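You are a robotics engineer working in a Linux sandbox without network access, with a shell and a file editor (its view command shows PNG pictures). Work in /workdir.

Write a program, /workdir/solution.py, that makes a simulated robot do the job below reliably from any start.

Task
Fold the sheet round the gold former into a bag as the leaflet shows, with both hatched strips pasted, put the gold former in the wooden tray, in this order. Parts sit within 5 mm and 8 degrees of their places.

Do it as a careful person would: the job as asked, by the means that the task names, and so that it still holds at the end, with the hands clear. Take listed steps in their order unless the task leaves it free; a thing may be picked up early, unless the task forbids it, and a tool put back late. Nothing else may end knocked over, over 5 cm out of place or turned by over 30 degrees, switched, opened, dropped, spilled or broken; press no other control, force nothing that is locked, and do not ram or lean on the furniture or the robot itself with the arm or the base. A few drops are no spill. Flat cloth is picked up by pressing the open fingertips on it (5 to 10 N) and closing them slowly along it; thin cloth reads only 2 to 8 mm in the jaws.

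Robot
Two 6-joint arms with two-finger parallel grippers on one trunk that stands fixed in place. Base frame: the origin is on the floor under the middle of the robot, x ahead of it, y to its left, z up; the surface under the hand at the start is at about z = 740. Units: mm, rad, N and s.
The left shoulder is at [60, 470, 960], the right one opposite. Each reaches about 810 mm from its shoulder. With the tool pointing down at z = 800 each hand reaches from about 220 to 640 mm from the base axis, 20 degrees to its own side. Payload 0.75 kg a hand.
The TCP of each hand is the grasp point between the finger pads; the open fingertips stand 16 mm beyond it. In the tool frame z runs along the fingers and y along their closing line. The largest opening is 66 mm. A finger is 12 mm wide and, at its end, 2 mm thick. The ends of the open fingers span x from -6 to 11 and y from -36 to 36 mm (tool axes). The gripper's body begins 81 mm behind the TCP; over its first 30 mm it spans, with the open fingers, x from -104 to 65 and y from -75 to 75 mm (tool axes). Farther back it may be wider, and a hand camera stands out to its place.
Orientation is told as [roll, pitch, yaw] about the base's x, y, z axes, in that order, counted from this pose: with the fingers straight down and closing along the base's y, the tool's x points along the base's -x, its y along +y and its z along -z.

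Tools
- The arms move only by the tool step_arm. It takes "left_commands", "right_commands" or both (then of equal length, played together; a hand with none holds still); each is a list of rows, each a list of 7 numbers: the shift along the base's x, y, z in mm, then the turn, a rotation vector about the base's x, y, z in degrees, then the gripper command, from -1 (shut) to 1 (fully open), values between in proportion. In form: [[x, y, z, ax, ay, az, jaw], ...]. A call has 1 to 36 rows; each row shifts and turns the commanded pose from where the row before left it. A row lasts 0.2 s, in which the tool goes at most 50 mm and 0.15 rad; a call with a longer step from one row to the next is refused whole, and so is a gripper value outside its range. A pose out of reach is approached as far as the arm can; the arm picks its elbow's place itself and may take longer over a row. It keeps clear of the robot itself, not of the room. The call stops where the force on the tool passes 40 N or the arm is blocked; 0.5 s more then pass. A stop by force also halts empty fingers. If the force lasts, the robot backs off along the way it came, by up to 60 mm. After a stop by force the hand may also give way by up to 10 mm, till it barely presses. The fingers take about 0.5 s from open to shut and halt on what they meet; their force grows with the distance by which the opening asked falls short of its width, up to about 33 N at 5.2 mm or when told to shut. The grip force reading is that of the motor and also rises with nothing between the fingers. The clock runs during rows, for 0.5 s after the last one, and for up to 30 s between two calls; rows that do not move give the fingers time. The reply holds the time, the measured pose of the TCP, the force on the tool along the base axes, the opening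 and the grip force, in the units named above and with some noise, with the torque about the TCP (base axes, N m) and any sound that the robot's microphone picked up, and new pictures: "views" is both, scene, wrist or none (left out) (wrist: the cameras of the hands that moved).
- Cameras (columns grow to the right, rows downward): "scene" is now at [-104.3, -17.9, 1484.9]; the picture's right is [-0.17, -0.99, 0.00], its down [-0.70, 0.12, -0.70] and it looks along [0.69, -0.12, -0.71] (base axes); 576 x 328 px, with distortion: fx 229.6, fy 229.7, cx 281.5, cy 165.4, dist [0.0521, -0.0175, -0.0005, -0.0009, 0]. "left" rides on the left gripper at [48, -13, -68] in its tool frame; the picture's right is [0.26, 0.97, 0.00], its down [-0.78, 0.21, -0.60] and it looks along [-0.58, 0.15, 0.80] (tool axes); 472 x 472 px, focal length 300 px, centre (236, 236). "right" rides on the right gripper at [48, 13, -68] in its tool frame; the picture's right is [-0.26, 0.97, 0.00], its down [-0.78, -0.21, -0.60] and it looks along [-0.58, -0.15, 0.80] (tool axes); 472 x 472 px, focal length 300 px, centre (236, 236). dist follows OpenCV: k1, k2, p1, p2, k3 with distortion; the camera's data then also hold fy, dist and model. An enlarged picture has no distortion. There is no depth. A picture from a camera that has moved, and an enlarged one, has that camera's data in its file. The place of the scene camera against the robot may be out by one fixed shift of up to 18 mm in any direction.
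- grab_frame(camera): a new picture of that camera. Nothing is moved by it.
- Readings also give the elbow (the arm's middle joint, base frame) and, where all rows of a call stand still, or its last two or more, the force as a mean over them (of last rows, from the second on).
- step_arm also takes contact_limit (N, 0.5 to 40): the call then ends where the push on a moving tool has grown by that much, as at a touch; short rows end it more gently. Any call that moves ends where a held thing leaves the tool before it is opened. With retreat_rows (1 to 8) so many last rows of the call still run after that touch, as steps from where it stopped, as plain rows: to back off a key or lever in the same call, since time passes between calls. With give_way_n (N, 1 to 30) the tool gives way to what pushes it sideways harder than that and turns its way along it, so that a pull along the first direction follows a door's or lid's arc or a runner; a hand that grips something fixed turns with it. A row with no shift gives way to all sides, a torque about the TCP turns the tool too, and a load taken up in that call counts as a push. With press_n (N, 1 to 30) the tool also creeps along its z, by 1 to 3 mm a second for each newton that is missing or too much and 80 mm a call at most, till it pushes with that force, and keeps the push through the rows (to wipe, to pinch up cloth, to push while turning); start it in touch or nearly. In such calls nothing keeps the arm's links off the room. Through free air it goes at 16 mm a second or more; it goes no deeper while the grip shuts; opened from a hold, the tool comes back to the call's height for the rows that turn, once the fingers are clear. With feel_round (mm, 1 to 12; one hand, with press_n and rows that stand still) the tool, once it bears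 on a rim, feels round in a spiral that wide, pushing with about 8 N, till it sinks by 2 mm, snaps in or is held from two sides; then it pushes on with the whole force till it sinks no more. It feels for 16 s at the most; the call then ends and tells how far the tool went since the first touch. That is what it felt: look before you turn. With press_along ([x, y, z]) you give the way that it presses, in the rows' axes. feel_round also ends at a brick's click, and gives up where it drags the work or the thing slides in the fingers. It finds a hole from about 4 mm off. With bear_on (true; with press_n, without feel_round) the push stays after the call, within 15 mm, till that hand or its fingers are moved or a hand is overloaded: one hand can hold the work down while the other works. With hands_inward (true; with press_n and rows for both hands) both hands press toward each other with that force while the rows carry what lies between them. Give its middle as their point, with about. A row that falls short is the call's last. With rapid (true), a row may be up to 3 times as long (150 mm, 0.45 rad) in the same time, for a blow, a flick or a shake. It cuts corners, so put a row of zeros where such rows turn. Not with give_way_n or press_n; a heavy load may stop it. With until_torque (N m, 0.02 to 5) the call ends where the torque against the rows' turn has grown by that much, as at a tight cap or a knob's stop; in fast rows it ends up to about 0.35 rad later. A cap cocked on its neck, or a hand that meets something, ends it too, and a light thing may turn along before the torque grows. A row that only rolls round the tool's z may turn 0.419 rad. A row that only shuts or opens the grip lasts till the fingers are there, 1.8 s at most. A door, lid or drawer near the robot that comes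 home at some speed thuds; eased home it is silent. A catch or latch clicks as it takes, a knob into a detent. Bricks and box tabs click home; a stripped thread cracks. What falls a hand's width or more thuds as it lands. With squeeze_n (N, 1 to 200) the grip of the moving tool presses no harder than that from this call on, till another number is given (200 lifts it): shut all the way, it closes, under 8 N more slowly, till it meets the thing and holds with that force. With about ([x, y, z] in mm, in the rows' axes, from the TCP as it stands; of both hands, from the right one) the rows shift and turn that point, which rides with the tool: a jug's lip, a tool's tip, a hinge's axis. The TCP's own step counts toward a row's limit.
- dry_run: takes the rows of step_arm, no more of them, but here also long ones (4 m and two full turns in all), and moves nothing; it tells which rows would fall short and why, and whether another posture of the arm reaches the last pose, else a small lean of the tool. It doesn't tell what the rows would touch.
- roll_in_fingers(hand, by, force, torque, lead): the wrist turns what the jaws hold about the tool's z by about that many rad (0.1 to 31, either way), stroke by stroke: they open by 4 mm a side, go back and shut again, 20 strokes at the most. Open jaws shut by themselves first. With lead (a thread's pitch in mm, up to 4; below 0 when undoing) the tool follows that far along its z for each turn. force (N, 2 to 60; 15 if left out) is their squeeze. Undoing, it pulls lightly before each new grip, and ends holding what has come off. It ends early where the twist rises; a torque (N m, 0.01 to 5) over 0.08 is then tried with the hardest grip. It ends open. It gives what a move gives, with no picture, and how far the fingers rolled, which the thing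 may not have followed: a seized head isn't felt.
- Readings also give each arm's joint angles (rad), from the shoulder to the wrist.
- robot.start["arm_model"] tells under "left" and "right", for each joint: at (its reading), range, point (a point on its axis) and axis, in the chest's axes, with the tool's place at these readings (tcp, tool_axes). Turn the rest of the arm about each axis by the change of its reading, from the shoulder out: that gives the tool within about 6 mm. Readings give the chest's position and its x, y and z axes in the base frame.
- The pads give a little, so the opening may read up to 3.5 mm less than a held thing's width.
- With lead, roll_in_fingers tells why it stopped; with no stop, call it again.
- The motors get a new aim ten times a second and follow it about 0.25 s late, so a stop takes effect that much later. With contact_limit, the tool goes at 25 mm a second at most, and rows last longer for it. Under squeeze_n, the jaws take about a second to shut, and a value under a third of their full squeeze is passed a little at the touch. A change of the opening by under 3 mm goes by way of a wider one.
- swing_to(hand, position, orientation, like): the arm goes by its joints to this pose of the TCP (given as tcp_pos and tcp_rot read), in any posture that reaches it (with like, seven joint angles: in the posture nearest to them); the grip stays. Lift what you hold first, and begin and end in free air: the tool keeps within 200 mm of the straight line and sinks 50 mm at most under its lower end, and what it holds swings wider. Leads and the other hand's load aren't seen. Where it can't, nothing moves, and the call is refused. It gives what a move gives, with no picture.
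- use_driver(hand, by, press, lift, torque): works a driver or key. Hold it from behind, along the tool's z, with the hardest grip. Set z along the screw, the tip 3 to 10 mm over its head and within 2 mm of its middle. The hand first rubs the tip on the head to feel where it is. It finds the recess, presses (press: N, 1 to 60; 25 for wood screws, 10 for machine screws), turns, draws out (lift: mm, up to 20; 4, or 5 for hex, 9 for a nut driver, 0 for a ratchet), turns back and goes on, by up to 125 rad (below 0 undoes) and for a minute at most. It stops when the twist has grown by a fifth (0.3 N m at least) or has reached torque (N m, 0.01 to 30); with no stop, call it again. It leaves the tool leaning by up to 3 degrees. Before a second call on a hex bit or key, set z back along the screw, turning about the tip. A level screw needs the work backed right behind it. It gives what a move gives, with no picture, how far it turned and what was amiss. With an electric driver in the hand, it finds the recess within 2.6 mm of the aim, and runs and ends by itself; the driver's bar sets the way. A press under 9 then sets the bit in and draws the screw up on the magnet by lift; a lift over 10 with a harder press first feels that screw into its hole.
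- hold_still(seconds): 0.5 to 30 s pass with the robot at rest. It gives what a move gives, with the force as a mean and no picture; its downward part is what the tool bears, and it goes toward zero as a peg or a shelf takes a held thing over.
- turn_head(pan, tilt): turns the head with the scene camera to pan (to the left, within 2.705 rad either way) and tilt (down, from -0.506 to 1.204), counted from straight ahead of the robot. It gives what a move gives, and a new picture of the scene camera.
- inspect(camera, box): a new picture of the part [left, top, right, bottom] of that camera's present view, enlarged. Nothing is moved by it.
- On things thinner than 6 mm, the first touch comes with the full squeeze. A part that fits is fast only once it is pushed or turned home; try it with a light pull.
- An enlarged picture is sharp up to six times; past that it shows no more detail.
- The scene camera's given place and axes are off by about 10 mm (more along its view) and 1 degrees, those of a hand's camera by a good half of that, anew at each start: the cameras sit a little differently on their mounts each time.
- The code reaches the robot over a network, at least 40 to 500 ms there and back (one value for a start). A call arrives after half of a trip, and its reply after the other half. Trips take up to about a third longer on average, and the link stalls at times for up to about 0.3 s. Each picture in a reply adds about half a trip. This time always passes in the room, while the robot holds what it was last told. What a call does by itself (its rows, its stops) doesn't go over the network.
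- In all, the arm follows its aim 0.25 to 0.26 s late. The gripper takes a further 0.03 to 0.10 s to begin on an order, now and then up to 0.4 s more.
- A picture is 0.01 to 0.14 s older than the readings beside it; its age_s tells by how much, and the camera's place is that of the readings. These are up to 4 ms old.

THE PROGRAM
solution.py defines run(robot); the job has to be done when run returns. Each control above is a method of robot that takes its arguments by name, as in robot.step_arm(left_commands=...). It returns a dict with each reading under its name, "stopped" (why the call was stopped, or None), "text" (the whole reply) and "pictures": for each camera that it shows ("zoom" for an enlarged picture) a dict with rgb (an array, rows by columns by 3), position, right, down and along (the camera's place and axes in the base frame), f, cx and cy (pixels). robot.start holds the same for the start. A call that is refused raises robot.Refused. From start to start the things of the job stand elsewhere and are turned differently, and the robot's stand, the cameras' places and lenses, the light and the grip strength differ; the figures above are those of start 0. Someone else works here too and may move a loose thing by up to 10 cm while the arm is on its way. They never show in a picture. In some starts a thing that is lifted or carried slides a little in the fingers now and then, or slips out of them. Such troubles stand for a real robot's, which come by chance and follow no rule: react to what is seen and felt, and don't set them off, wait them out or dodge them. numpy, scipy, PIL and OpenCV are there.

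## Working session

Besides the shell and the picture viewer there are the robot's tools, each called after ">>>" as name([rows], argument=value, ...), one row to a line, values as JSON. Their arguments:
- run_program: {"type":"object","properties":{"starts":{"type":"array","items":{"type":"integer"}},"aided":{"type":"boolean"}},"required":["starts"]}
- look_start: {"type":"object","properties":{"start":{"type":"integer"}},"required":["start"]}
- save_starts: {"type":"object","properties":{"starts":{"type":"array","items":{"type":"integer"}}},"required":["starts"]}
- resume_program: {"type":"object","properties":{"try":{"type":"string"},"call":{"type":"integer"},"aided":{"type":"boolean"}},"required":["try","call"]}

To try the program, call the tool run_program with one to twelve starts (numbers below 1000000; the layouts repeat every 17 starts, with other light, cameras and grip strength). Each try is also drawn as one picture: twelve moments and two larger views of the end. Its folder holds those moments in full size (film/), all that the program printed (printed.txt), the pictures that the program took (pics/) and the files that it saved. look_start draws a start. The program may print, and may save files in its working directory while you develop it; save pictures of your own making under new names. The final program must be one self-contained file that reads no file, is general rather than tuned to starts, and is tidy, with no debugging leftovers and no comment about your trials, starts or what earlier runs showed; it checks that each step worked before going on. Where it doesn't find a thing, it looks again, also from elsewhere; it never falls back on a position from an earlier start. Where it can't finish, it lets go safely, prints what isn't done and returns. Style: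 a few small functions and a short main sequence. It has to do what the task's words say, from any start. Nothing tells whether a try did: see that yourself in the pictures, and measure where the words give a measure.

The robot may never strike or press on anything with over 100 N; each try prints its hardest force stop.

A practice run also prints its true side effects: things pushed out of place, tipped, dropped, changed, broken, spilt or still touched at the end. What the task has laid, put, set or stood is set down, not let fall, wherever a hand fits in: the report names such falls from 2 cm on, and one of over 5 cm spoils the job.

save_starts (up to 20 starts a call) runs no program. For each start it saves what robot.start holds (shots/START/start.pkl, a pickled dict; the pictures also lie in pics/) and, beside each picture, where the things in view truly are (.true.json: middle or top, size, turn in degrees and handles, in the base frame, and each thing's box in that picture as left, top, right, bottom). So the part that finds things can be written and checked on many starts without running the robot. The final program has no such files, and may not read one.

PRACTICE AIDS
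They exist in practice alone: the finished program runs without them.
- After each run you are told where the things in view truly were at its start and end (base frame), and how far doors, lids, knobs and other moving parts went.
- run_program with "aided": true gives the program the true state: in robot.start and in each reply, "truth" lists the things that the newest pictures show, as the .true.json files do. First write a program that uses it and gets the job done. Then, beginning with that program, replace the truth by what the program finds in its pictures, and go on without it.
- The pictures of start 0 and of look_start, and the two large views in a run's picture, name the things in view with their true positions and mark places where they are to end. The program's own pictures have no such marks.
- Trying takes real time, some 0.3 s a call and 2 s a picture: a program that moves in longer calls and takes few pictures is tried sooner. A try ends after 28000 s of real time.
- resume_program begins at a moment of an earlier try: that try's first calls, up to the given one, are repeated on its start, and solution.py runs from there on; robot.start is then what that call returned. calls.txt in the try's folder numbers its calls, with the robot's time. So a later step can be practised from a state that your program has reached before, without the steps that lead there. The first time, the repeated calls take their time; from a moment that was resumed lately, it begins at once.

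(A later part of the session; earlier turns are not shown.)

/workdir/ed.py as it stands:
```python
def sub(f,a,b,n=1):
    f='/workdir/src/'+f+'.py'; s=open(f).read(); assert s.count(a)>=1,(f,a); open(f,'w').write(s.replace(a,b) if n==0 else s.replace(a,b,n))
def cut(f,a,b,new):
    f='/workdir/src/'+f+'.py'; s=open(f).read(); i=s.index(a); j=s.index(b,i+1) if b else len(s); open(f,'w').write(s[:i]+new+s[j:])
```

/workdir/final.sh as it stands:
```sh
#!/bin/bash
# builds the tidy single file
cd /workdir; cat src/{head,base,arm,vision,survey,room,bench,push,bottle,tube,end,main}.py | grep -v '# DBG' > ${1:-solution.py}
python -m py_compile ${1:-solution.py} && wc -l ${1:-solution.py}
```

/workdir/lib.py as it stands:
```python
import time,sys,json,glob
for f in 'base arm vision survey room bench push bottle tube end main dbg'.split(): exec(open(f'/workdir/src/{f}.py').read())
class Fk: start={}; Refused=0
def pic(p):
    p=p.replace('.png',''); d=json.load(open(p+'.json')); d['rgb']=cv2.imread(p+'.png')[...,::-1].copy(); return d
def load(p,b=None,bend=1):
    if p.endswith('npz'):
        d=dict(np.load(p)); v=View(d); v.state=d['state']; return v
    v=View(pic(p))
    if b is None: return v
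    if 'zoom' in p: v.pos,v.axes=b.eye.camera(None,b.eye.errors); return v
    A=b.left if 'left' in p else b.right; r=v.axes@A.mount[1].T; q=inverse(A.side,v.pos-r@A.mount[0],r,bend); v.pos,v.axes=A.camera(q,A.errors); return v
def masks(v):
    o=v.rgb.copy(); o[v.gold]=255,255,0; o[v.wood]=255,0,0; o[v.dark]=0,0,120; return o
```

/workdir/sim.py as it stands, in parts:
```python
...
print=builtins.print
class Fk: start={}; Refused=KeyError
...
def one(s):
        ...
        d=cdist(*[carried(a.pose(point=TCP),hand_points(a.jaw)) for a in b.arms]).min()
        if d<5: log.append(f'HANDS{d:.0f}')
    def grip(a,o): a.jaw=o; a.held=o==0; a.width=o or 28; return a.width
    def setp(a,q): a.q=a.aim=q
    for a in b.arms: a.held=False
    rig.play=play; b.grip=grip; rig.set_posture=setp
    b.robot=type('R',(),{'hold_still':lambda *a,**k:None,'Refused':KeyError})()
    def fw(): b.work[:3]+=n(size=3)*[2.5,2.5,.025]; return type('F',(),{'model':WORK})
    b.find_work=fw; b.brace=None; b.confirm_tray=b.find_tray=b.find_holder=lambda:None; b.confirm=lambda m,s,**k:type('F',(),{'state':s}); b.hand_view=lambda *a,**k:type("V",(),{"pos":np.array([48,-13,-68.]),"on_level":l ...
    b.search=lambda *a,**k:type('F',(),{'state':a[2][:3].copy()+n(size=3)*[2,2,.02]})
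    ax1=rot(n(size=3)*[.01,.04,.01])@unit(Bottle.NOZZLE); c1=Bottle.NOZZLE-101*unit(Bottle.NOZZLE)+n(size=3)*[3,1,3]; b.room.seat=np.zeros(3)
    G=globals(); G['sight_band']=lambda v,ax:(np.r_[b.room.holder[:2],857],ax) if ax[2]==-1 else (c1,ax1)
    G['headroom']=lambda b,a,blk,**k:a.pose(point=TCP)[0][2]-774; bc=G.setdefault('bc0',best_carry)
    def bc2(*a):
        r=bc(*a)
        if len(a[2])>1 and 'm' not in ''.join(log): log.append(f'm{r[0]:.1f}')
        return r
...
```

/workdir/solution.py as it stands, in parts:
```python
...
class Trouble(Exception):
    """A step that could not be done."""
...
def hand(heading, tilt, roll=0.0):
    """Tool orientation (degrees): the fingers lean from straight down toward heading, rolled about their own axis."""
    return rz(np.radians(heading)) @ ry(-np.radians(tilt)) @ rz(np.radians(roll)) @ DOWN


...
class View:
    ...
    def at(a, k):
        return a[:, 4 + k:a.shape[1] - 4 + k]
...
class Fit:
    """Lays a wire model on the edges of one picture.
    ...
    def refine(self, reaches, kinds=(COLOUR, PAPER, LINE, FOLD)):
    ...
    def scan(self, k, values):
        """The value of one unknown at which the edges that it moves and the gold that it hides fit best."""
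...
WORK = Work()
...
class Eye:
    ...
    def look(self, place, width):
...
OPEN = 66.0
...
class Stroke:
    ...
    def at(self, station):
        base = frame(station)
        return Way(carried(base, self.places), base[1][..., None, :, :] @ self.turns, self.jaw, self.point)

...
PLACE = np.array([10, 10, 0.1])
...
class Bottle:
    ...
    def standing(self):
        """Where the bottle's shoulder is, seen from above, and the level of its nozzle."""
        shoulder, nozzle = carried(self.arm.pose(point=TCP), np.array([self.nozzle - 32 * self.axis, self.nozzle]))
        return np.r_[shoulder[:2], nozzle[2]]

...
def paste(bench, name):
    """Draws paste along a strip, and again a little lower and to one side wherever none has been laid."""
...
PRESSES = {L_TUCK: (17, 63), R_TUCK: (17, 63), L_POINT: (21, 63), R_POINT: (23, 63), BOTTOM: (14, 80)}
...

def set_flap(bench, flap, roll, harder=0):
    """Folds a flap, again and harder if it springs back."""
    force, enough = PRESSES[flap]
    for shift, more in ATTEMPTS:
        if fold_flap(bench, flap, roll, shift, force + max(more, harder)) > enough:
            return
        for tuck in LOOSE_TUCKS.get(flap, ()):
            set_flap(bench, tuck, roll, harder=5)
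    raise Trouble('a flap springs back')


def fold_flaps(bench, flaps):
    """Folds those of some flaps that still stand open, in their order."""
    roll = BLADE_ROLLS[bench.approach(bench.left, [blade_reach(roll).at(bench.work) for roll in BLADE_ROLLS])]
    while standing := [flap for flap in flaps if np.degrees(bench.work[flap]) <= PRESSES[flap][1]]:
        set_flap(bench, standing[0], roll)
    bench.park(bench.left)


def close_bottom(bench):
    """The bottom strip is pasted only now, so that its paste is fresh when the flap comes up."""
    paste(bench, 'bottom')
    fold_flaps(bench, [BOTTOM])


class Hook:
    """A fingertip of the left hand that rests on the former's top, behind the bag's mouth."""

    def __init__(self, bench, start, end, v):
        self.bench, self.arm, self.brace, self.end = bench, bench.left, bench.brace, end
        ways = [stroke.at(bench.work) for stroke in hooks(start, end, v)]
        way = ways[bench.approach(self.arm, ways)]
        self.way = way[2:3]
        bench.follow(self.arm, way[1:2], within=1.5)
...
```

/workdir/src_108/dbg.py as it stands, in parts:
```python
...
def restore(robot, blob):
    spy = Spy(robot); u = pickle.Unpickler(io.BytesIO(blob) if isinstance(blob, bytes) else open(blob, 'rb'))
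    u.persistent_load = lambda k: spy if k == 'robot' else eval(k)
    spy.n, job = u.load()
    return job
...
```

```bash
cd /workdir && cat > e.py <<'X'
from ed import *
sub('end', 'def set_flap(bench, flap, roll, harder=0):', 'def set_flap(bench, flap, roll, harder):')
sub('end', 'def fold_flaps(bench, flaps):', 'def fold_flaps(bench, flaps, harder=0):')
sub('end', 'set_flap(bench, standing[0], roll)', 'set_flap(bench, standing[0], roll, harder)')
cut('end', 'def close_bottom(', 'class Hook', '''def bottom_holds(bench):
    """Asks the scene camera, as a flap that has sprung back may stand edge-on to that of the hand."""
    view = bench.eye.look(bench.at(0, 0, 25), 400)
    fit = Fit(view, WORK, bench.work, np.r_[0.4 * PLACE, np.zeros(12)], 0, 6).refine((10, 5, 3))
    bench.work[BOTTOM] = fit.scan(BOTTOM, np.radians(np.arange(18, 91, 6)))
    return np.degrees(bench.work[BOTTOM]) > PRESSES[BOTTOM][1]


def close_bottom(bench):
    """The bottom strip is pasted only now, so that its paste is fresh when the flap comes up."""
    paste(bench, 'bottom')
    for harder in (0, 5, 9):
        fold_flaps(bench, [BOTTOM], harder)
        if bottom_holds(bench):
            return
    raise Trouble('the bottom does not stick')


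''')
X
python e.py && ./final.sh; python unused.py solution.py; awk 'length>120' solution.py; cp solution.py final_H.py
cat > t8.py <<'X'
from lib import *
for d in sorted(glob.glob('runs/08[3-9]_*')+glob.glob('runs/09*')+glob.glob('runs/105*')):
    for p in sorted(glob.glob(d+'/k*.pkl'))[-5:]:
        try: b=restore(Fk(),p)
        except Exception: continue
        if b.done[-1].startswith('pasting and'):
            n=int(p[-7:-4]); fs=[f for f in sorted(glob.glob(d+'/pics/*.png'))]; k=max(i for i,f in enumerate(fs) if 'left' in f)
            v=load(fs[k+2],b); b.eye.look=lambda *a:v; builtins.print(d[5:],end=''); r=bottom_holds(b)
            if not r: builtins.print('   OPEN')
X
(OMP_NUM_THREADS=1 timeout 40 python t8.py > /tmp/a.txt 2>&1 & sed "s/b.find_work=fw;/b.find_work=fw; b.eye=type('E',(),{'look':lambda *a:None});/" sim.py > simb.py; OMP_NUM_THREADS=1 timeout 40 python simb.py 4; wait); cat /tmp/a.txt
```

```text
2040 solution.py
def run 2033
undefined []
083_start210   scan 14 [-17 -17 -17 -16 -14 -16 -16 -16 -17 -15 -15 -11   0]
083_start212   scan 14 [-19 -19 -19 -19 -18 -19 -19 -18 -17 -14 -14 -13   0]
083_start213   scan 14 [-20 -20 -20 -20 -21 -21 -20 -19 -18 -19 -16  -7   0]
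083_start214   scan 14 [-15 -16 -14 -16 -15 -16 -17 -16 -14 -14 -12  -8   0]
083_start215   scan 14 [-10 -10 -11 -10 -12 -11 -11 -10  -9  -6  -7  -4   0]
084_start209   scan 14 [-21 -21 -21 -20 -21 -21 -21 -21 -20 -17 -14 -12   0]
084_start216   scan 14 [-18 -18 -17 -17 -16 -17 -17 -17 -17 -14 -13 -12   0]
084_start217   scan 14 [-15 -14 -14 -14 -13 -15 -14 -14 -14 -14 -12  -7   0]
084_start218   scan 14 [-17 -17 -17 -18 -16 -17 -17 -16 -17 -15 -17 -12   0]
084_start219   scan 14 [-20 -19 -18 -18 -18 -15 -17 -18 -20 -14 -10  -2   0]
084_start220   scan 14 [-18 -16 -18 -17 -18 -18 -19 -18 -18 -15 -15  -7   0]
088_start221   scan 14 [-17 -16 -16 -16 -17 -19 -20 -20 -19 -19 -15 -15   0]
095_start1045   scan 14 [-12 -12 -11 -12 -11 -12 -11 -11 -11 -10  -6  -7   0]
095_start1068   scan 14 [-15 -13 -15 -14 -14 -14 -15 -15 -15 -13 -11 -10   0]
095_start229   scan 14 [-19 -19 -18 -19 -18 -19 -19 -19 -19 -18 -16 -13   0]
095_start230   scan 14 [-19 -20 -19 -20 -20 -18 -17 -19 -18 -14  -7  -2   0]
099_start1043   scan 14 [-12 -10  -8 -11 -11 -12 -10 -12 -13 -14 -12  -8   0]
105_start245   scan 14 [-18 -19 -18 -18 -18 -18 -19 -19 -17 -16 -13  -7   0]
Traceback (most recent call last):
  File "/workdir/simb.py", line 58, in <module>
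    for s in map(int,sys.argv[1:]): one(s)
                                    ~~~^^^
  File "/workdir/simb.py", line 51, in one
    b.model=WORK; prepare(b)
                  ~~~~~~~^^^
  File "src/main.py", line 33, in hold_tube
    arrange(bench, TUBE_PUSHES, end_needs(bench), np.r_[-118:-55:8])
    ~~~~~~~^^^^^^^^^^^^^^^^^^^^^^^^^^^^^^^^^^^^^^^^^^^^^^^^^^^^^^^^^
  File "src/push.py", line 118, in arrange
    room = least_room(needs, grid)
  File "src/push.py", line 50, in least_room
    room[hopeful] = np.minimum(room[hopeful], need(stations[hopeful]))
                                              ~~~~^^^^^^^^^^^^^^^^^^^
  File "src/end.py", line 93, in in_sight
    sight = bench.eye.whole.pos - carried(frame(stations), END[None])[:, 0]
            ^^^^^^^^^^^^^^^
AttributeError: type object 'E' has no attribute 'whole'
```

>>> run_program(starts=[269,270,271,272,273,274])

```text
start 269: the program ran to its end; ended at 786 s after 371 calls; force stops 0; side effects: none; picture: runs/110_start269/film.png
truly, at the start (base frame, mm): white scored sheet middle [437.0, 225.0, 740.0], turned 77.0 degrees; gold former middle [404.0, 233.0, 765.0], turned 77.0 degrees; tray top [435.0, -137.0, 745.0], turned -74.0 degrees; paste bottle middle [380.0, 480.0, 821.0], turned -90.0 degrees; white scored sheet right back flap middle [464.0, 352.0, 760.0], turned to 6.4 degrees (shut 90.0, open 0.0); white scored sheet right side flap middle [452.0, 299.0, 746.0], turned to 11.4 degrees (shut 90.0, open 0.0); white scored sheet right point flap middle [558.0, 329.0, 759.0], turned to -0.0 degrees (shut 90.0, open 0.0); white scored sheet right tuck flap middle [544.0, 279.0, 746.0], turned to -0.0 degrees (shut 90.0, open 0.0); white scored sheet bottom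 flap middle [537.0, 203.0, 748.0], turned to 19.9 degrees (shut 90.0, open 0.0); leaflet middle [702.0, 257.0, 873.0], turned -77.0 degrees; white scored sheet left back flap middle [409.0, 101.0, 760.0], turned to 6.4 degrees (shut 90.0, open 0.0); white scored sheet left side flap middle [420.0, 153.0, 745.0], turned to 11.4 degrees (shut 90.0, open 0.0); white scored sheet left tuck flap middle [511.0, 133.0, 745.0], turned to -0.0 degrees (shut 90.0, open 0.0); wooden tray middle [435.0, -137.0, 750.0], turned -74.0 degrees; white scored sheet left point flap middle [504.0, 82.0, 759.0], turned to -0.0 degrees (shut 90.0, open 0.0)
truly, at the end (base frame, mm): white scored sheet middle [359.0, 280.0, 740.0], turned 169.0 degrees; gold former middle [440.0, -138.0, 769.0], turned 105.0 degrees; paste bottle middle [381.0, 479.0, 821.0], turned -92.0 degrees; white scored sheet right point flap middle [352.0, 362.0, 776.0], turned to 90.1 degrees (shut 90.0, open 0.0); white scored sheet left point flap middle [395.0, 354.0, 775.0], turned to 90.1 degrees (shut 90.0, open 0.0); white scored sheet right tuck flap middle [337.0, 364.0, 766.0], turned to 89.3 degrees (shut 90.0, open 0.0); white scored sheet bottom flap middle [374.0, 360.0, 763.0], turned to 90.5 degrees (shut 90.0, open 0.0); white scored sheet left tuck flap middle [409.0, 350.0, 766.0], turned to 89.3 degrees (shut 90.0, open 0.0); white scored sheet right back flap middle [339.0, 282.0, 792.0], turned to 90.0 degrees (shut 90.0, open 0.0); white scored sheet left back flap middle [378.0, 275.0, 791.0], turned to 89.4 degrees (shut 90.0, open 0.0); white scored sheet right side flap middle [309.0, 288.0, 766.0], turned to 89.5 degrees (shut 90.0, open 0.0)
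truly, parts that move: white scored sheet right back flap turns from 90 (shut) to 0 (open) degrees: 6.4 at the start, 5.4 to 91.9 on the way, 90 at the end; white scored sheet right side flap turns from 90 (shut) to 0 (open) degrees: 11.4 at the start, 10.2 to 90.1 on the way, 89.5 at the end; white scored sheet right point flap turns from 90 (shut) to 0 (open) degrees: -0 at the start, -0 to 90.5 on the way, 90.1 at the end; white scored sheet right tuck flap turns from 90 (shut) to 0 (open) degrees: -0 at the start, -0 to 89.7 on the way, 89.3 at the end; white scored sheet bottom flap turns from 90 (shut) to 0 (open) degrees: 19.9 at the start, 16.5 to 90.5 on the way, 90.5 at the end; white scored sheet left back flap turns from 90 (shut) to 0 (open) degrees: 6.4 at the start, 6.4 to 90.1 on the way, 89.4 at the end; white scored sheet left side flap turns from 90 (shut) to 0 (open) degrees: 11.4 at the start, 11.4 to 91.8 on the way, 89.9 at the end; white scored sheet left tuck flap turns from 90 (shut) to 0 (open) degrees: -0 at the start, -0 to 89.8 on the way, 89.3 at the end
The bag is folded and pasted, and the former lies in the tray.

start 270: the program ran to its end; ended at 765 s after 321 calls; force stops 0; side effects: none; picture: runs/110_start270/film.png
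truly, at the start (base frame, mm): white scored sheet middle [380.0, 83.0, 740.0], turned -27.0 degrees; gold former middle [395.0, 113.0, 765.0], turned -27.0 degrees; tray top [491.0, -237.0, 745.0], turned -79.0 degrees; white scored sheet right point flap middle [449.0, -60.0, 759.0], turned to -0.0 degrees (shut 90.0, open 0.0); paste bottle middle [430.0, 380.0, 821.0], turned -90.0 degrees; white scored sheet left back flap middle [267.0, 143.0, 760.0], turned to 6.4 degrees (shut 90.0, open 0.0); white scored sheet left side flap middle [314.0, 119.0, 745.0], turned to 11.4 degrees (shut 90.0, open 0.0); white scored sheet right tuck flap middle [405.0, -33.0, 746.0], turned to -0.0 degrees (shut 90.0, open 0.0); wooden tray middle [491.0, -237.0, 750.0], turned -79.0 degrees; white scored sheet bottom flap middle [333.0, -8.0, 748.0], turned to 19.9 degrees (shut 90.0, open 0.0); white scored sheet right side flap middle [447.0, 50.0, 746.0], turned to 11.4 degrees (shut 90.0, open 0.0); white scored sheet right back flap middle [495.0, 25.0, 760.0], turned to 6.4 degrees (shut 90.0, open 0.0); white scored sheet left tuck flap middle [272.0, 36.0, 745.0], turned to -0.0 degrees (shut 90.0, open 0.0); white scored sheet left point flap middle [224.0, 56.0, 759.0], turned to -0.0 degrees (shut 90.0, open 0.0); leaflet middle [760.0, 63.0, 873.0], turned -90.0 degrees; finished printed bag middle [810.0, -230.0, 820.0], turned -98.0 degrees
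truly, at the end (base frame, mm): white scored sheet middle [350.0, 202.0, 740.0], turned -162.0 degrees; gold former middle [490.0, -233.0, 769.0], turned 102.0 degrees; paste bottle middle [430.0, 381.0, 821.0], turned -88.0 degrees; white scored sheet left point flap middle [345.0, 285.0, 774.0], turned to 90.0 degrees (shut 90.0, open 0.0); white scored sheet left tuck flap middle [360.0, 288.0, 765.0], turned to 89.2 degrees (shut 90.0, open 0.0); white scored sheet right point flap middle [305.0, 272.0, 776.0], turned to 90.0 degrees (shut 90.0, open 0.0); white scored sheet bottom flap middle [326.0, 280.0, 763.0], turned to 90.5 degrees (shut 90.0, open 0.0); white scored sheet right tuck flap middle [292.0, 266.0, 766.0], turned to 89.2 degrees (shut 90.0, open 0.0); white scored sheet left back flap middle [368.0, 207.0, 790.0], turned to 89.2 degrees (shut 90.0, open 0.0); white scored sheet right back flap middle [332.0, 195.0, 791.0], turned to 90.8 degrees (shut 90.0, open 0.0); wooden tray middle [491.0, -237.0, 750.0], turned -79.0 degrees; white scored sheet right side flap middle [303.0, 186.0, 766.0], turned to 90.0 degrees (shut 90.0, open 0.0)
truly, parts that move: white scored sheet right point flap turns from 90 (shut) to 0 (open) degrees: -0 at the start, -0 to 90.6 on the way, 90 at the end; white scored sheet left back flap turns from 90 (shut) to 0 (open) degrees: 6.4 at the start, 6.4 to 89.2 on the way, 89.2 at the end; white scored sheet left side flap turns from 90 (shut) to 0 (open) degrees: 11.4 at the start, 11.4 to 91.7 on the way, 91.6 at the end; white scored sheet right tuck flap turns from 90 (shut) to 0 (open) degrees: -0 at the start, -0 to 89.9 on the way, 89.2 at the end; white scored sheet bottom flap turns from 90 (shut) to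 0 (open) degrees: 19.9 at the start, 13.3 to 90.5 on the way, 90.5 at the end; white scored sheet right side flap turns from 90 (shut) to 0 (open) degrees: 11.4 at the start, 9.5 to 90.1 on the way, 90 at the end; white scored sheet right back flap turns from 90 (shut) to 0 (open) degrees: 6.4 at the start, 5.1 to 90.9 on the way, 90.8 at the end; white scored sheet left tuck flap turns from 90 (shut) to 0 (open) degrees: -0 at the start, -0 to 89.9 on the way, 89.2 at the end
The bag is folded and pasted, and the former lies in the tray.

start 271: the program ran to its end; ended at 1154 s after 424 calls; force stops 0; side effects: none; picture: runs/110_start271/film.png
truly, at the start (base frame, mm): white scored sheet middle [377.0, 256.0, 740.0], turned -1.0 degrees; gold former middle [377.0, 290.0, 765.0], turned -1.0 degrees; tray top [358.0, -157.0, 745.0], turned -63.0 degrees; paste bottle middle [380.0, 480.0, 821.0], turned -90.0 degrees; white scored sheet left point flap middle [250.0, 162.0, 759.0], turned to -0.0 degrees (shut 90.0, open 0.0); white scored sheet left tuck flap middle [302.0, 165.0, 745.0], turned to -0.0 degrees (shut 90.0, open 0.0); white scored sheet bottom flap middle [376.0, 154.0, 748.0], turned to 19.9 degrees (shut 90.0, open 0.0); wooden tray middle [358.0, -157.0, 750.0], turned -63.0 degrees; white scored sheet right back flap middle [506.0, 256.0, 760.0], turned to 6.4 degrees (shut 90.0, open 0.0); white scored sheet right side flap middle [452.0, 257.0, 746.0], turned to 11.4 degrees (shut 90.0, open 0.0); white scored sheet right tuck flap middle [451.0, 163.0, 746.0], turned to -0.0 degrees (shut 90.0, open 0.0); white scored sheet left side flap middle [303.0, 258.0, 745.0], turned to 11.4 degrees (shut 90.0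, open 0.0); white scored sheet left back flap middle [249.0, 259.0, 760.0], turned to 6.4 degrees (shut 90.0, open 0.0); white scored sheet right point flap middle [504.0, 159.0, 759.0], turned to -0.0 degrees (shut 90.0, open 0.0); leaflet middle [675.0, 254.0, 873.0], turned -85.0 degrees; banded paper ream middle [690.0, 660.0, 751.0], turned 2.0 degrees
truly, at the end (base frame, mm): white scored sheet middle [432.0, 256.0, 740.0], turned 145.0 degrees; gold former middle [358.0, -158.0, 769.0], turned 117.0 degrees; tray top [359.0, -156.0, 745.0], turned -63.0 degrees; paste bottle middle [381.0, 481.0, 821.0], turned -88.0 degrees; white scored sheet right point flap middle [461.0, 333.0, 776.0], turned to 90.4 degrees (shut 90.0, open 0.0); white scored sheet right tuck flap middle [448.0, 341.0, 766.0], turned to 89.7 degrees (shut 90.0, open 0.0); white scored sheet right back flap middle [416.0, 266.0, 791.0], turned to 89.4 degrees (shut 90.0, open 0.0); white scored sheet bottom flap middle [478.0, 323.0, 763.0], turned to 90.5 degrees (shut 90.0, open 0.0); white scored sheet left point flap middle [495.0, 309.0, 774.0], turned to 90.5 degrees (shut 90.0, open 0.0); white scored sheet right side flap middle [391.0, 284.0, 766.0], turned to 91.5 degrees (shut 90.0, open 0.0); white scored sheet left back flap middle [447.0, 244.0, 790.0], turned to 90.7 degrees (shut 90.0, open 0.0); white scored sheet left tuck flap middle [507.0, 300.0, 765.0], turned to 89.8 degrees (shut 90.0, open 0.0); white scored sheet left side flap middle [472.0, 226.0, 766.0], turned to 90.2 degrees (shut 90.0, open 0.0); leaflet middle [675.0, 254.0, 873.0], turned -85.0 degrees
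truly, parts that move: white scored sheet left point flap turns from 90 (shut) to 0 (open) degrees: -0 at the start, -0 to 90.6 on the way, 90.5 at the end; white scored sheet left tuck flap turns from 90 (shut) to 0 (open) degrees: -0 at the start, -0 to 89.9 on the way, 89.8 at the end; white scored sheet bottom flap turns from 90 (shut) to 0 (open) degrees: 19.9 at the start, 16.5 to 90.5 on the way, 90.5 at the end; white scored sheet right back flap turns from 90 (shut) to 0 (open) degrees: 6.4 at the start, 5.2 to 89.4 on the way, 89.4 at the end; white scored sheet right side flap turns from 90 (shut) to 0 (open) degrees: 11.4 at the start, 9.1 to 91.7 on the way, 91.5 at the end; white scored sheet right tuck flap turns from 90 (shut) to 0 (open) degrees: -0 at the start, -0 to 89.8 on the way, 89.7 at the end; white scored sheet left side flap turns from 90 (shut) to 0 (open) degrees: 11.4 at the start, 11.4 to 91.7 on the way, 90.2 at the end; white scored sheet left back flap turns from 90 (shut) to 0 (open) degrees: 6.4 at the start, 6.4 to 90.9 on the way, 90.7 at the end
The bag is folded and pasted, and the former lies in the tray.

start 272: the program ran to its end; ended at 727 s after 326 calls; force stops 0; side effects: none; picture: runs/110_start272/film.png
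truly, at the start (base frame, mm): white scored sheet middle [352.0, 237.0, 740.0], turned -88.0 degrees; gold former middle [386.0, 238.0, 765.0], turned -88.0 degrees; tray top [466.0, -188.0, 745.0], turned -100.0 degrees; paste bottle middle [430.0, 430.0, 821.0], turned -90.0 degrees; white scored sheet right back flap middle [358.0, 108.0, 760.0], turned to 6.4 degrees (shut 90.0, open 0.0); white scored sheet left back flap middle [348.0, 365.0, 760.0], turned to 6.4 degrees (shut 90.0, open 0.0); white scored sheet right point flap middle [262.0, 106.0, 759.0], turned to -0.0 degrees (shut 90.0, open 0.0); white scored sheet left side flap middle [351.0, 311.0, 745.0], turned to 11.4 degrees (shut 90.0, open 0.0); white scored sheet left point flap middle [251.0, 359.0, 759.0], turned to -0.0 degrees (shut 90.0, open 0.0); wooden tray middle [466.0, -188.0, 750.0], turned -100.0 degrees; white scored sheet left tuck flap middle [257.0, 307.0, 745.0], turned to -0.0 degrees (shut 90.0, open 0.0); white scored sheet bottom flap middle [250.0, 233.0, 748.0], turned to 19.9 degrees (shut 90.0, open 0.0); white scored sheet right side flap middle [357.0, 162.0, 746.0], turned to 11.4 degrees (shut 90.0, open 0.0); white scored sheet right tuck flap middle [263.0, 158.0, 746.0], turned to -0.0 degrees (shut 90.0, open 0.0)
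truly, at the end (base frame, mm): white scored sheet middle [354.0, 263.0, 740.0], turned -172.0 degrees; gold former middle [470.0, -190.0, 769.0], turned 80.0 degrees; tray top [466.0, -188.0, 745.0], turned -100.0 degrees; paste bottle middle [430.0, 432.0, 821.0], turned -89.0 degrees; white scored sheet left point flap middle [364.0, 345.0, 774.0], turned to 89.5 degrees (shut 90.0, open 0.0); white scored sheet right point flap middle [322.0, 340.0, 776.0], turned to 89.9 degrees (shut 90.0, open 0.0); white scored sheet left tuck flap middle [379.0, 346.0, 765.0], turned to 89.0 degrees (shut 90.0, open 0.0); white scored sheet bottom flap middle [343.0, 344.0, 763.0], turned to 90.5 degrees (shut 90.0, open 0.0); white scored sheet right tuck flap middle [307.0, 336.0, 766.0], turned to 89.2 degrees (shut 90.0, open 0.0); white scored sheet left back flap middle [372.0, 264.0, 790.0], turned to 89.2 degrees (shut 90.0, open 0.0); white scored sheet right back flap middle [335.0, 259.0, 791.0], turned to 90.8 degrees (shut 90.0, open 0.0); white scored sheet right side flap middle [305.0, 255.0, 766.0], turned to 90.1 degrees (shut 90.0, open 0.0)
truly, parts that move: white scored sheet right back flap turns from 90 (shut) to 0 (open) degrees: 6.4 at the start, 5 to 90.9 on the way, 90.8 at the end; white scored sheet left back flap turns from 90 (shut) to 0 (open) degrees: 6.4 at the start, 6.4 to 89.2 on the way, 89.2 at the end; white scored sheet right point flap turns from 90 (shut) to 0 (open) degrees: -0 at the start, -0 to 90.6 on the way, 89.9 at the end; white scored sheet left side flap turns from 90 (shut) to 0 (open) degrees: 11.4 at the start, 11.4 to 91.7 on the way, 91.5 at the end; white scored sheet left point flap turns from 90 (shut) to 0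 (open) degrees: -0 at the start, -0 to 90.6 on the way, 89.5 at the end; white scored sheet left tuck flap turns from 90 (shut) to 0 (open) degrees: -0 at the start, -0 to 89.9 on the way, 89 at the end; white scored sheet bottom flap turns from 90 (shut) to 0 (open) degrees: 19.9 at the start, 16.6 to 90.5 on the way, 90.5 at the end; white scored sheet right side flap turns from 90 (shut) to 0 (open) degrees: 11.4 at the start, 8.4 to 90.1 on the way, 90.1 at the end
The bag is folded and pasted, and the former lies in the tray.

start 273: the program ran to its end; ended at 816 s after 354 calls; force stops 0; side effects: none; picture: runs/110_start273/film.png
truly, at the start (base frame, mm): white scored sheet middle [397.0, 165.0, 740.0], turned -63.0 degrees; gold former middle [427.0, 180.0, 765.0], turned -63.0 degrees; tray top [438.0, -116.0, 745.0], turned -68.0 degrees; paste bottle middle [430.0, 430.0, 821.0], turned -90.0 degrees; white scored sheet left back flap middle [340.0, 279.0, 760.0], turned to 6.4 degrees (shut 90.0, open 0.0); white scored sheet left side flap middle [364.0, 232.0, 745.0], turned to 11.4 degrees (shut 90.0, open 0.0); white scored sheet left point flap middle [254.0, 234.0, 759.0], turned to -0.0 degrees (shut 90.0, open 0.0); white scored sheet right point flap middle [369.0, 8.0, 759.0], turned to -0.0 degrees (shut 90.0, open 0.0); white scored sheet left tuck flap middle [281.0, 190.0, 745.0], turned to -0.0 degrees (shut 90.0, open 0.0); wooden tray middle [438.0, -116.0, 750.0], turned -68.0 degrees; white scored sheet right tuck flap middle [349.0, 56.0, 746.0], turned to -0.0 degrees (shut 90.0, open 0.0); white scored sheet bottom flap middle [305.0, 118.0, 748.0], turned to 19.9 degrees (shut 90.0, open 0.0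); white scored sheet right back flap middle [456.0, 50.0, 760.0], turned to 6.4 degrees (shut 90.0, open 0.0); white scored sheet right side flap middle [432.0, 98.0, 746.0], turned to 11.4 degrees (shut 90.0, open 0.0); leaflet middle [738.0, 136.0, 873.0], turned -89.0 degrees
truly, at the end (base frame, mm): white scored sheet middle [352.0, 276.0, 740.0], turned 176.0 degrees; gold former middle [438.0, -115.0, 769.0], turned 113.0 degrees; paste bottle middle [429.0, 431.0, 821.0], turned -77.0 degrees; white scored sheet left point flap middle [378.0, 355.0, 774.0], turned to 89.9 degrees (shut 90.0, open 0.0); white scored sheet right point flap middle [336.0, 358.0, 776.0], turned to 90.0 degrees (shut 90.0, open 0.0); white scored sheet left tuck flap middle [394.0, 352.0, 765.0], turned to 89.2 degrees (shut 90.0, open 0.0); white scored sheet bottom flap middle [358.0, 357.0, 763.0], turned to 90.5 degrees (shut 90.0, open 0.0); white scored sheet right tuck flap middle [322.0, 358.0, 766.0], turned to 89.2 degrees (shut 90.0, open 0.0); white scored sheet left back flap middle [370.0, 274.0, 790.0], turned to 89.3 degrees (shut 90.0, open 0.0); white scored sheet right back flap middle [333.0, 277.0, 791.0], turned to 90.8 degrees (shut 90.0, open 0.0); white scored sheet right side flap middle [302.0, 279.0, 766.0], turned to 90.1 degrees (shut 90.0, open 0.0)
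truly, parts that move: white scored sheet left back flap turns from 90 (shut) to 0 (open) degrees: 6.4 at the start, 6.4 to 89.3 on the way, 89.3 at the end; white scored sheet left side flap turns from 90 (shut) to 0 (open) degrees: 11.4 at the start, 11.4 to 91.7 on the way, 91.5 at the end; white scored sheet left point flap turns from 90 (shut) to 0 (open) degrees: -0 at the start, -0 to 90.6 on the way, 89.9 at the end; white scored sheet right point flap turns from 90 (shut) to 0 (open) degrees: -0 at the start, -0 to 90.5 on the way, 90 at the end; white scored sheet left tuck flap turns from 90 (shut) to 0 (open) degrees: -0 at the start, -0 to 89.9 on the way, 89.2 at the end; white scored sheet right tuck flap turns from 90 (shut) to 0 (open) degrees: -0 at the start, -0 to 89.8 on the way, 89.2 at the end; white scored sheet bottom flap turns from 90 (shut) to 0 (open) degrees: 19.9 at the start, 16.5 to 90.5 on the way, 90.5 at the end; white scored sheet right back flap turns from 90 (shut) to 0 (open) degrees: 6.4 at the start, 5.2 to 90.9 on the way, 90.8 at the end
The bag is folded and pasted, and the former lies in the tray.

start 274: the program ran to its end; ended at 751 s after 335 calls; force stops 0; side effects: none; picture: runs/110_start274/film.png
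truly, at the start (base frame, mm): white scored sheet middle [441.0, 115.0, 740.0], turned 129.0 degrees; gold former middle [415.0, 93.0, 765.0], turned 129.0 degrees; tray top [557.0, -287.0, 745.0], turned -103.0 degrees; white scored sheet right back flap middle [358.0, 214.0, 760.0], turned to 6.4 degrees (shut 90.0, open 0.0); white scored sheet right side flap middle [392.0, 172.0, 746.0], turned to 11.4 degrees (shut 90.0, open 0.0); wooden tray middle [557.0, -287.0, 750.0], turned -103.0 degrees; paste bottle middle [480.0, 330.0, 821.0], turned -90.0 degrees; white scored sheet right point flap middle [434.0, 274.0, 759.0], turned to -0.0 degrees (shut 90.0, open 0.0); white scored sheet left back flap middle [521.0, 15.0, 760.0], turned to 6.4 degrees (shut 90.0, open 0.0); white scored sheet right tuck flap middle [464.0, 231.0, 746.0], turned to -0.0 degrees (shut 90.0, open 0.0); white scored sheet left side flap middle [487.0, 56.0, 745.0], turned to 11.4 degrees (shut 90.0, open 0.0); white scored sheet bottom flap middle [520.0, 180.0, 748.0], turned to 19.9 degrees (shut 90.0, open 0.0); white scored sheet left tuck flap middle [559.0, 115.0, 745.0], turned to -0.0 degrees (shut 90.0, open 0.0); white scored sheet left point flap middle [595.0, 78.0, 759.0], turned to -0.0 degrees (shut 90.0, open 0.0)
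truly, at the end (base frame, mm): white scored sheet middle [387.0, 145.0, 740.0], turned -179.0 degrees; gold former middle [561.0, -289.0, 769.0], turned 77.0 degrees; tray top [557.0, -287.0, 745.0], turned -103.0 degrees; paste bottle middle [478.0, 329.0, 821.0], turned -90.0 degrees; white scored sheet left point flap middle [407.0, 226.0, 774.0], turned to 89.1 degrees (shut 90.0, open 0.0); white scored sheet right point flap middle [365.0, 225.0, 776.0], turned to 89.0 degrees (shut 90.0, open 0.0); white scored sheet bottom flap middle [386.0, 227.0, 763.0], turned to 89.5 degrees (shut 90.0, open 0.0); white scored sheet left tuck flap middle [422.0, 225.0, 765.0], turned to 88.8 degrees (shut 90.0, open 0.0); white scored sheet right tuck flap middle [349.0, 224.0, 766.0], turned to 88.8 degrees (shut 90.0, open 0.0); wooden tray middle [557.0, -287.0, 750.0], turned -103.0 degrees; white scored sheet left back flap middle [405.0, 145.0, 790.0], turned to 89.9 degrees (shut 90.0, open 0.0); white scored sheet right back flap middle [368.0, 144.0, 791.0], turned to 90.1 degrees (shut 90.0, open 0.0)
truly, parts that move: white scored sheet right back flap turns from 90 (shut) to 0 (open) degrees: 6.4 at the start, 5.8 to 90.2 on the way, 90.1 at the end; white scored sheet right side flap turns from 90 (shut) to 0 (open) degrees: 11.4 at the start, 10 to 90.8 on the way, 90.8 at the end; white scored sheet right point flap turns from 90 (shut) to 0 (open) degrees: -0 at the start, -0 to 90.6 on the way, 89 at the end; white scored sheet left back flap turns from 90 (shut) to 0 (open) degrees: 6.4 at the start, 6.4 to 90 on the way, 89.9 at the end; white scored sheet right tuck flap turns from 90 (shut) to 0 (open) degrees: -0 at the start, -0 to 89.8 on the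 way, 88.8 at the end; white scored sheet left side flap turns from 90 (shut) to 0 (open) degrees: 11.4 at the start, 11.4 to 91 on the way, 90.9 at the end; white scored sheet bottom flap turns from 90 (shut) to 0 (open) degrees: 19.9 at the start, 15 to 89.5 on the way, 89.5 at the end; white scored sheet left tuck flap turns from 90 (shut) to 0 (open) degrees: -0 at the start, -0 to 89.9 on the way, 88.8 at the end
The bag is folded and pasted, and the former lies in the tray.
```

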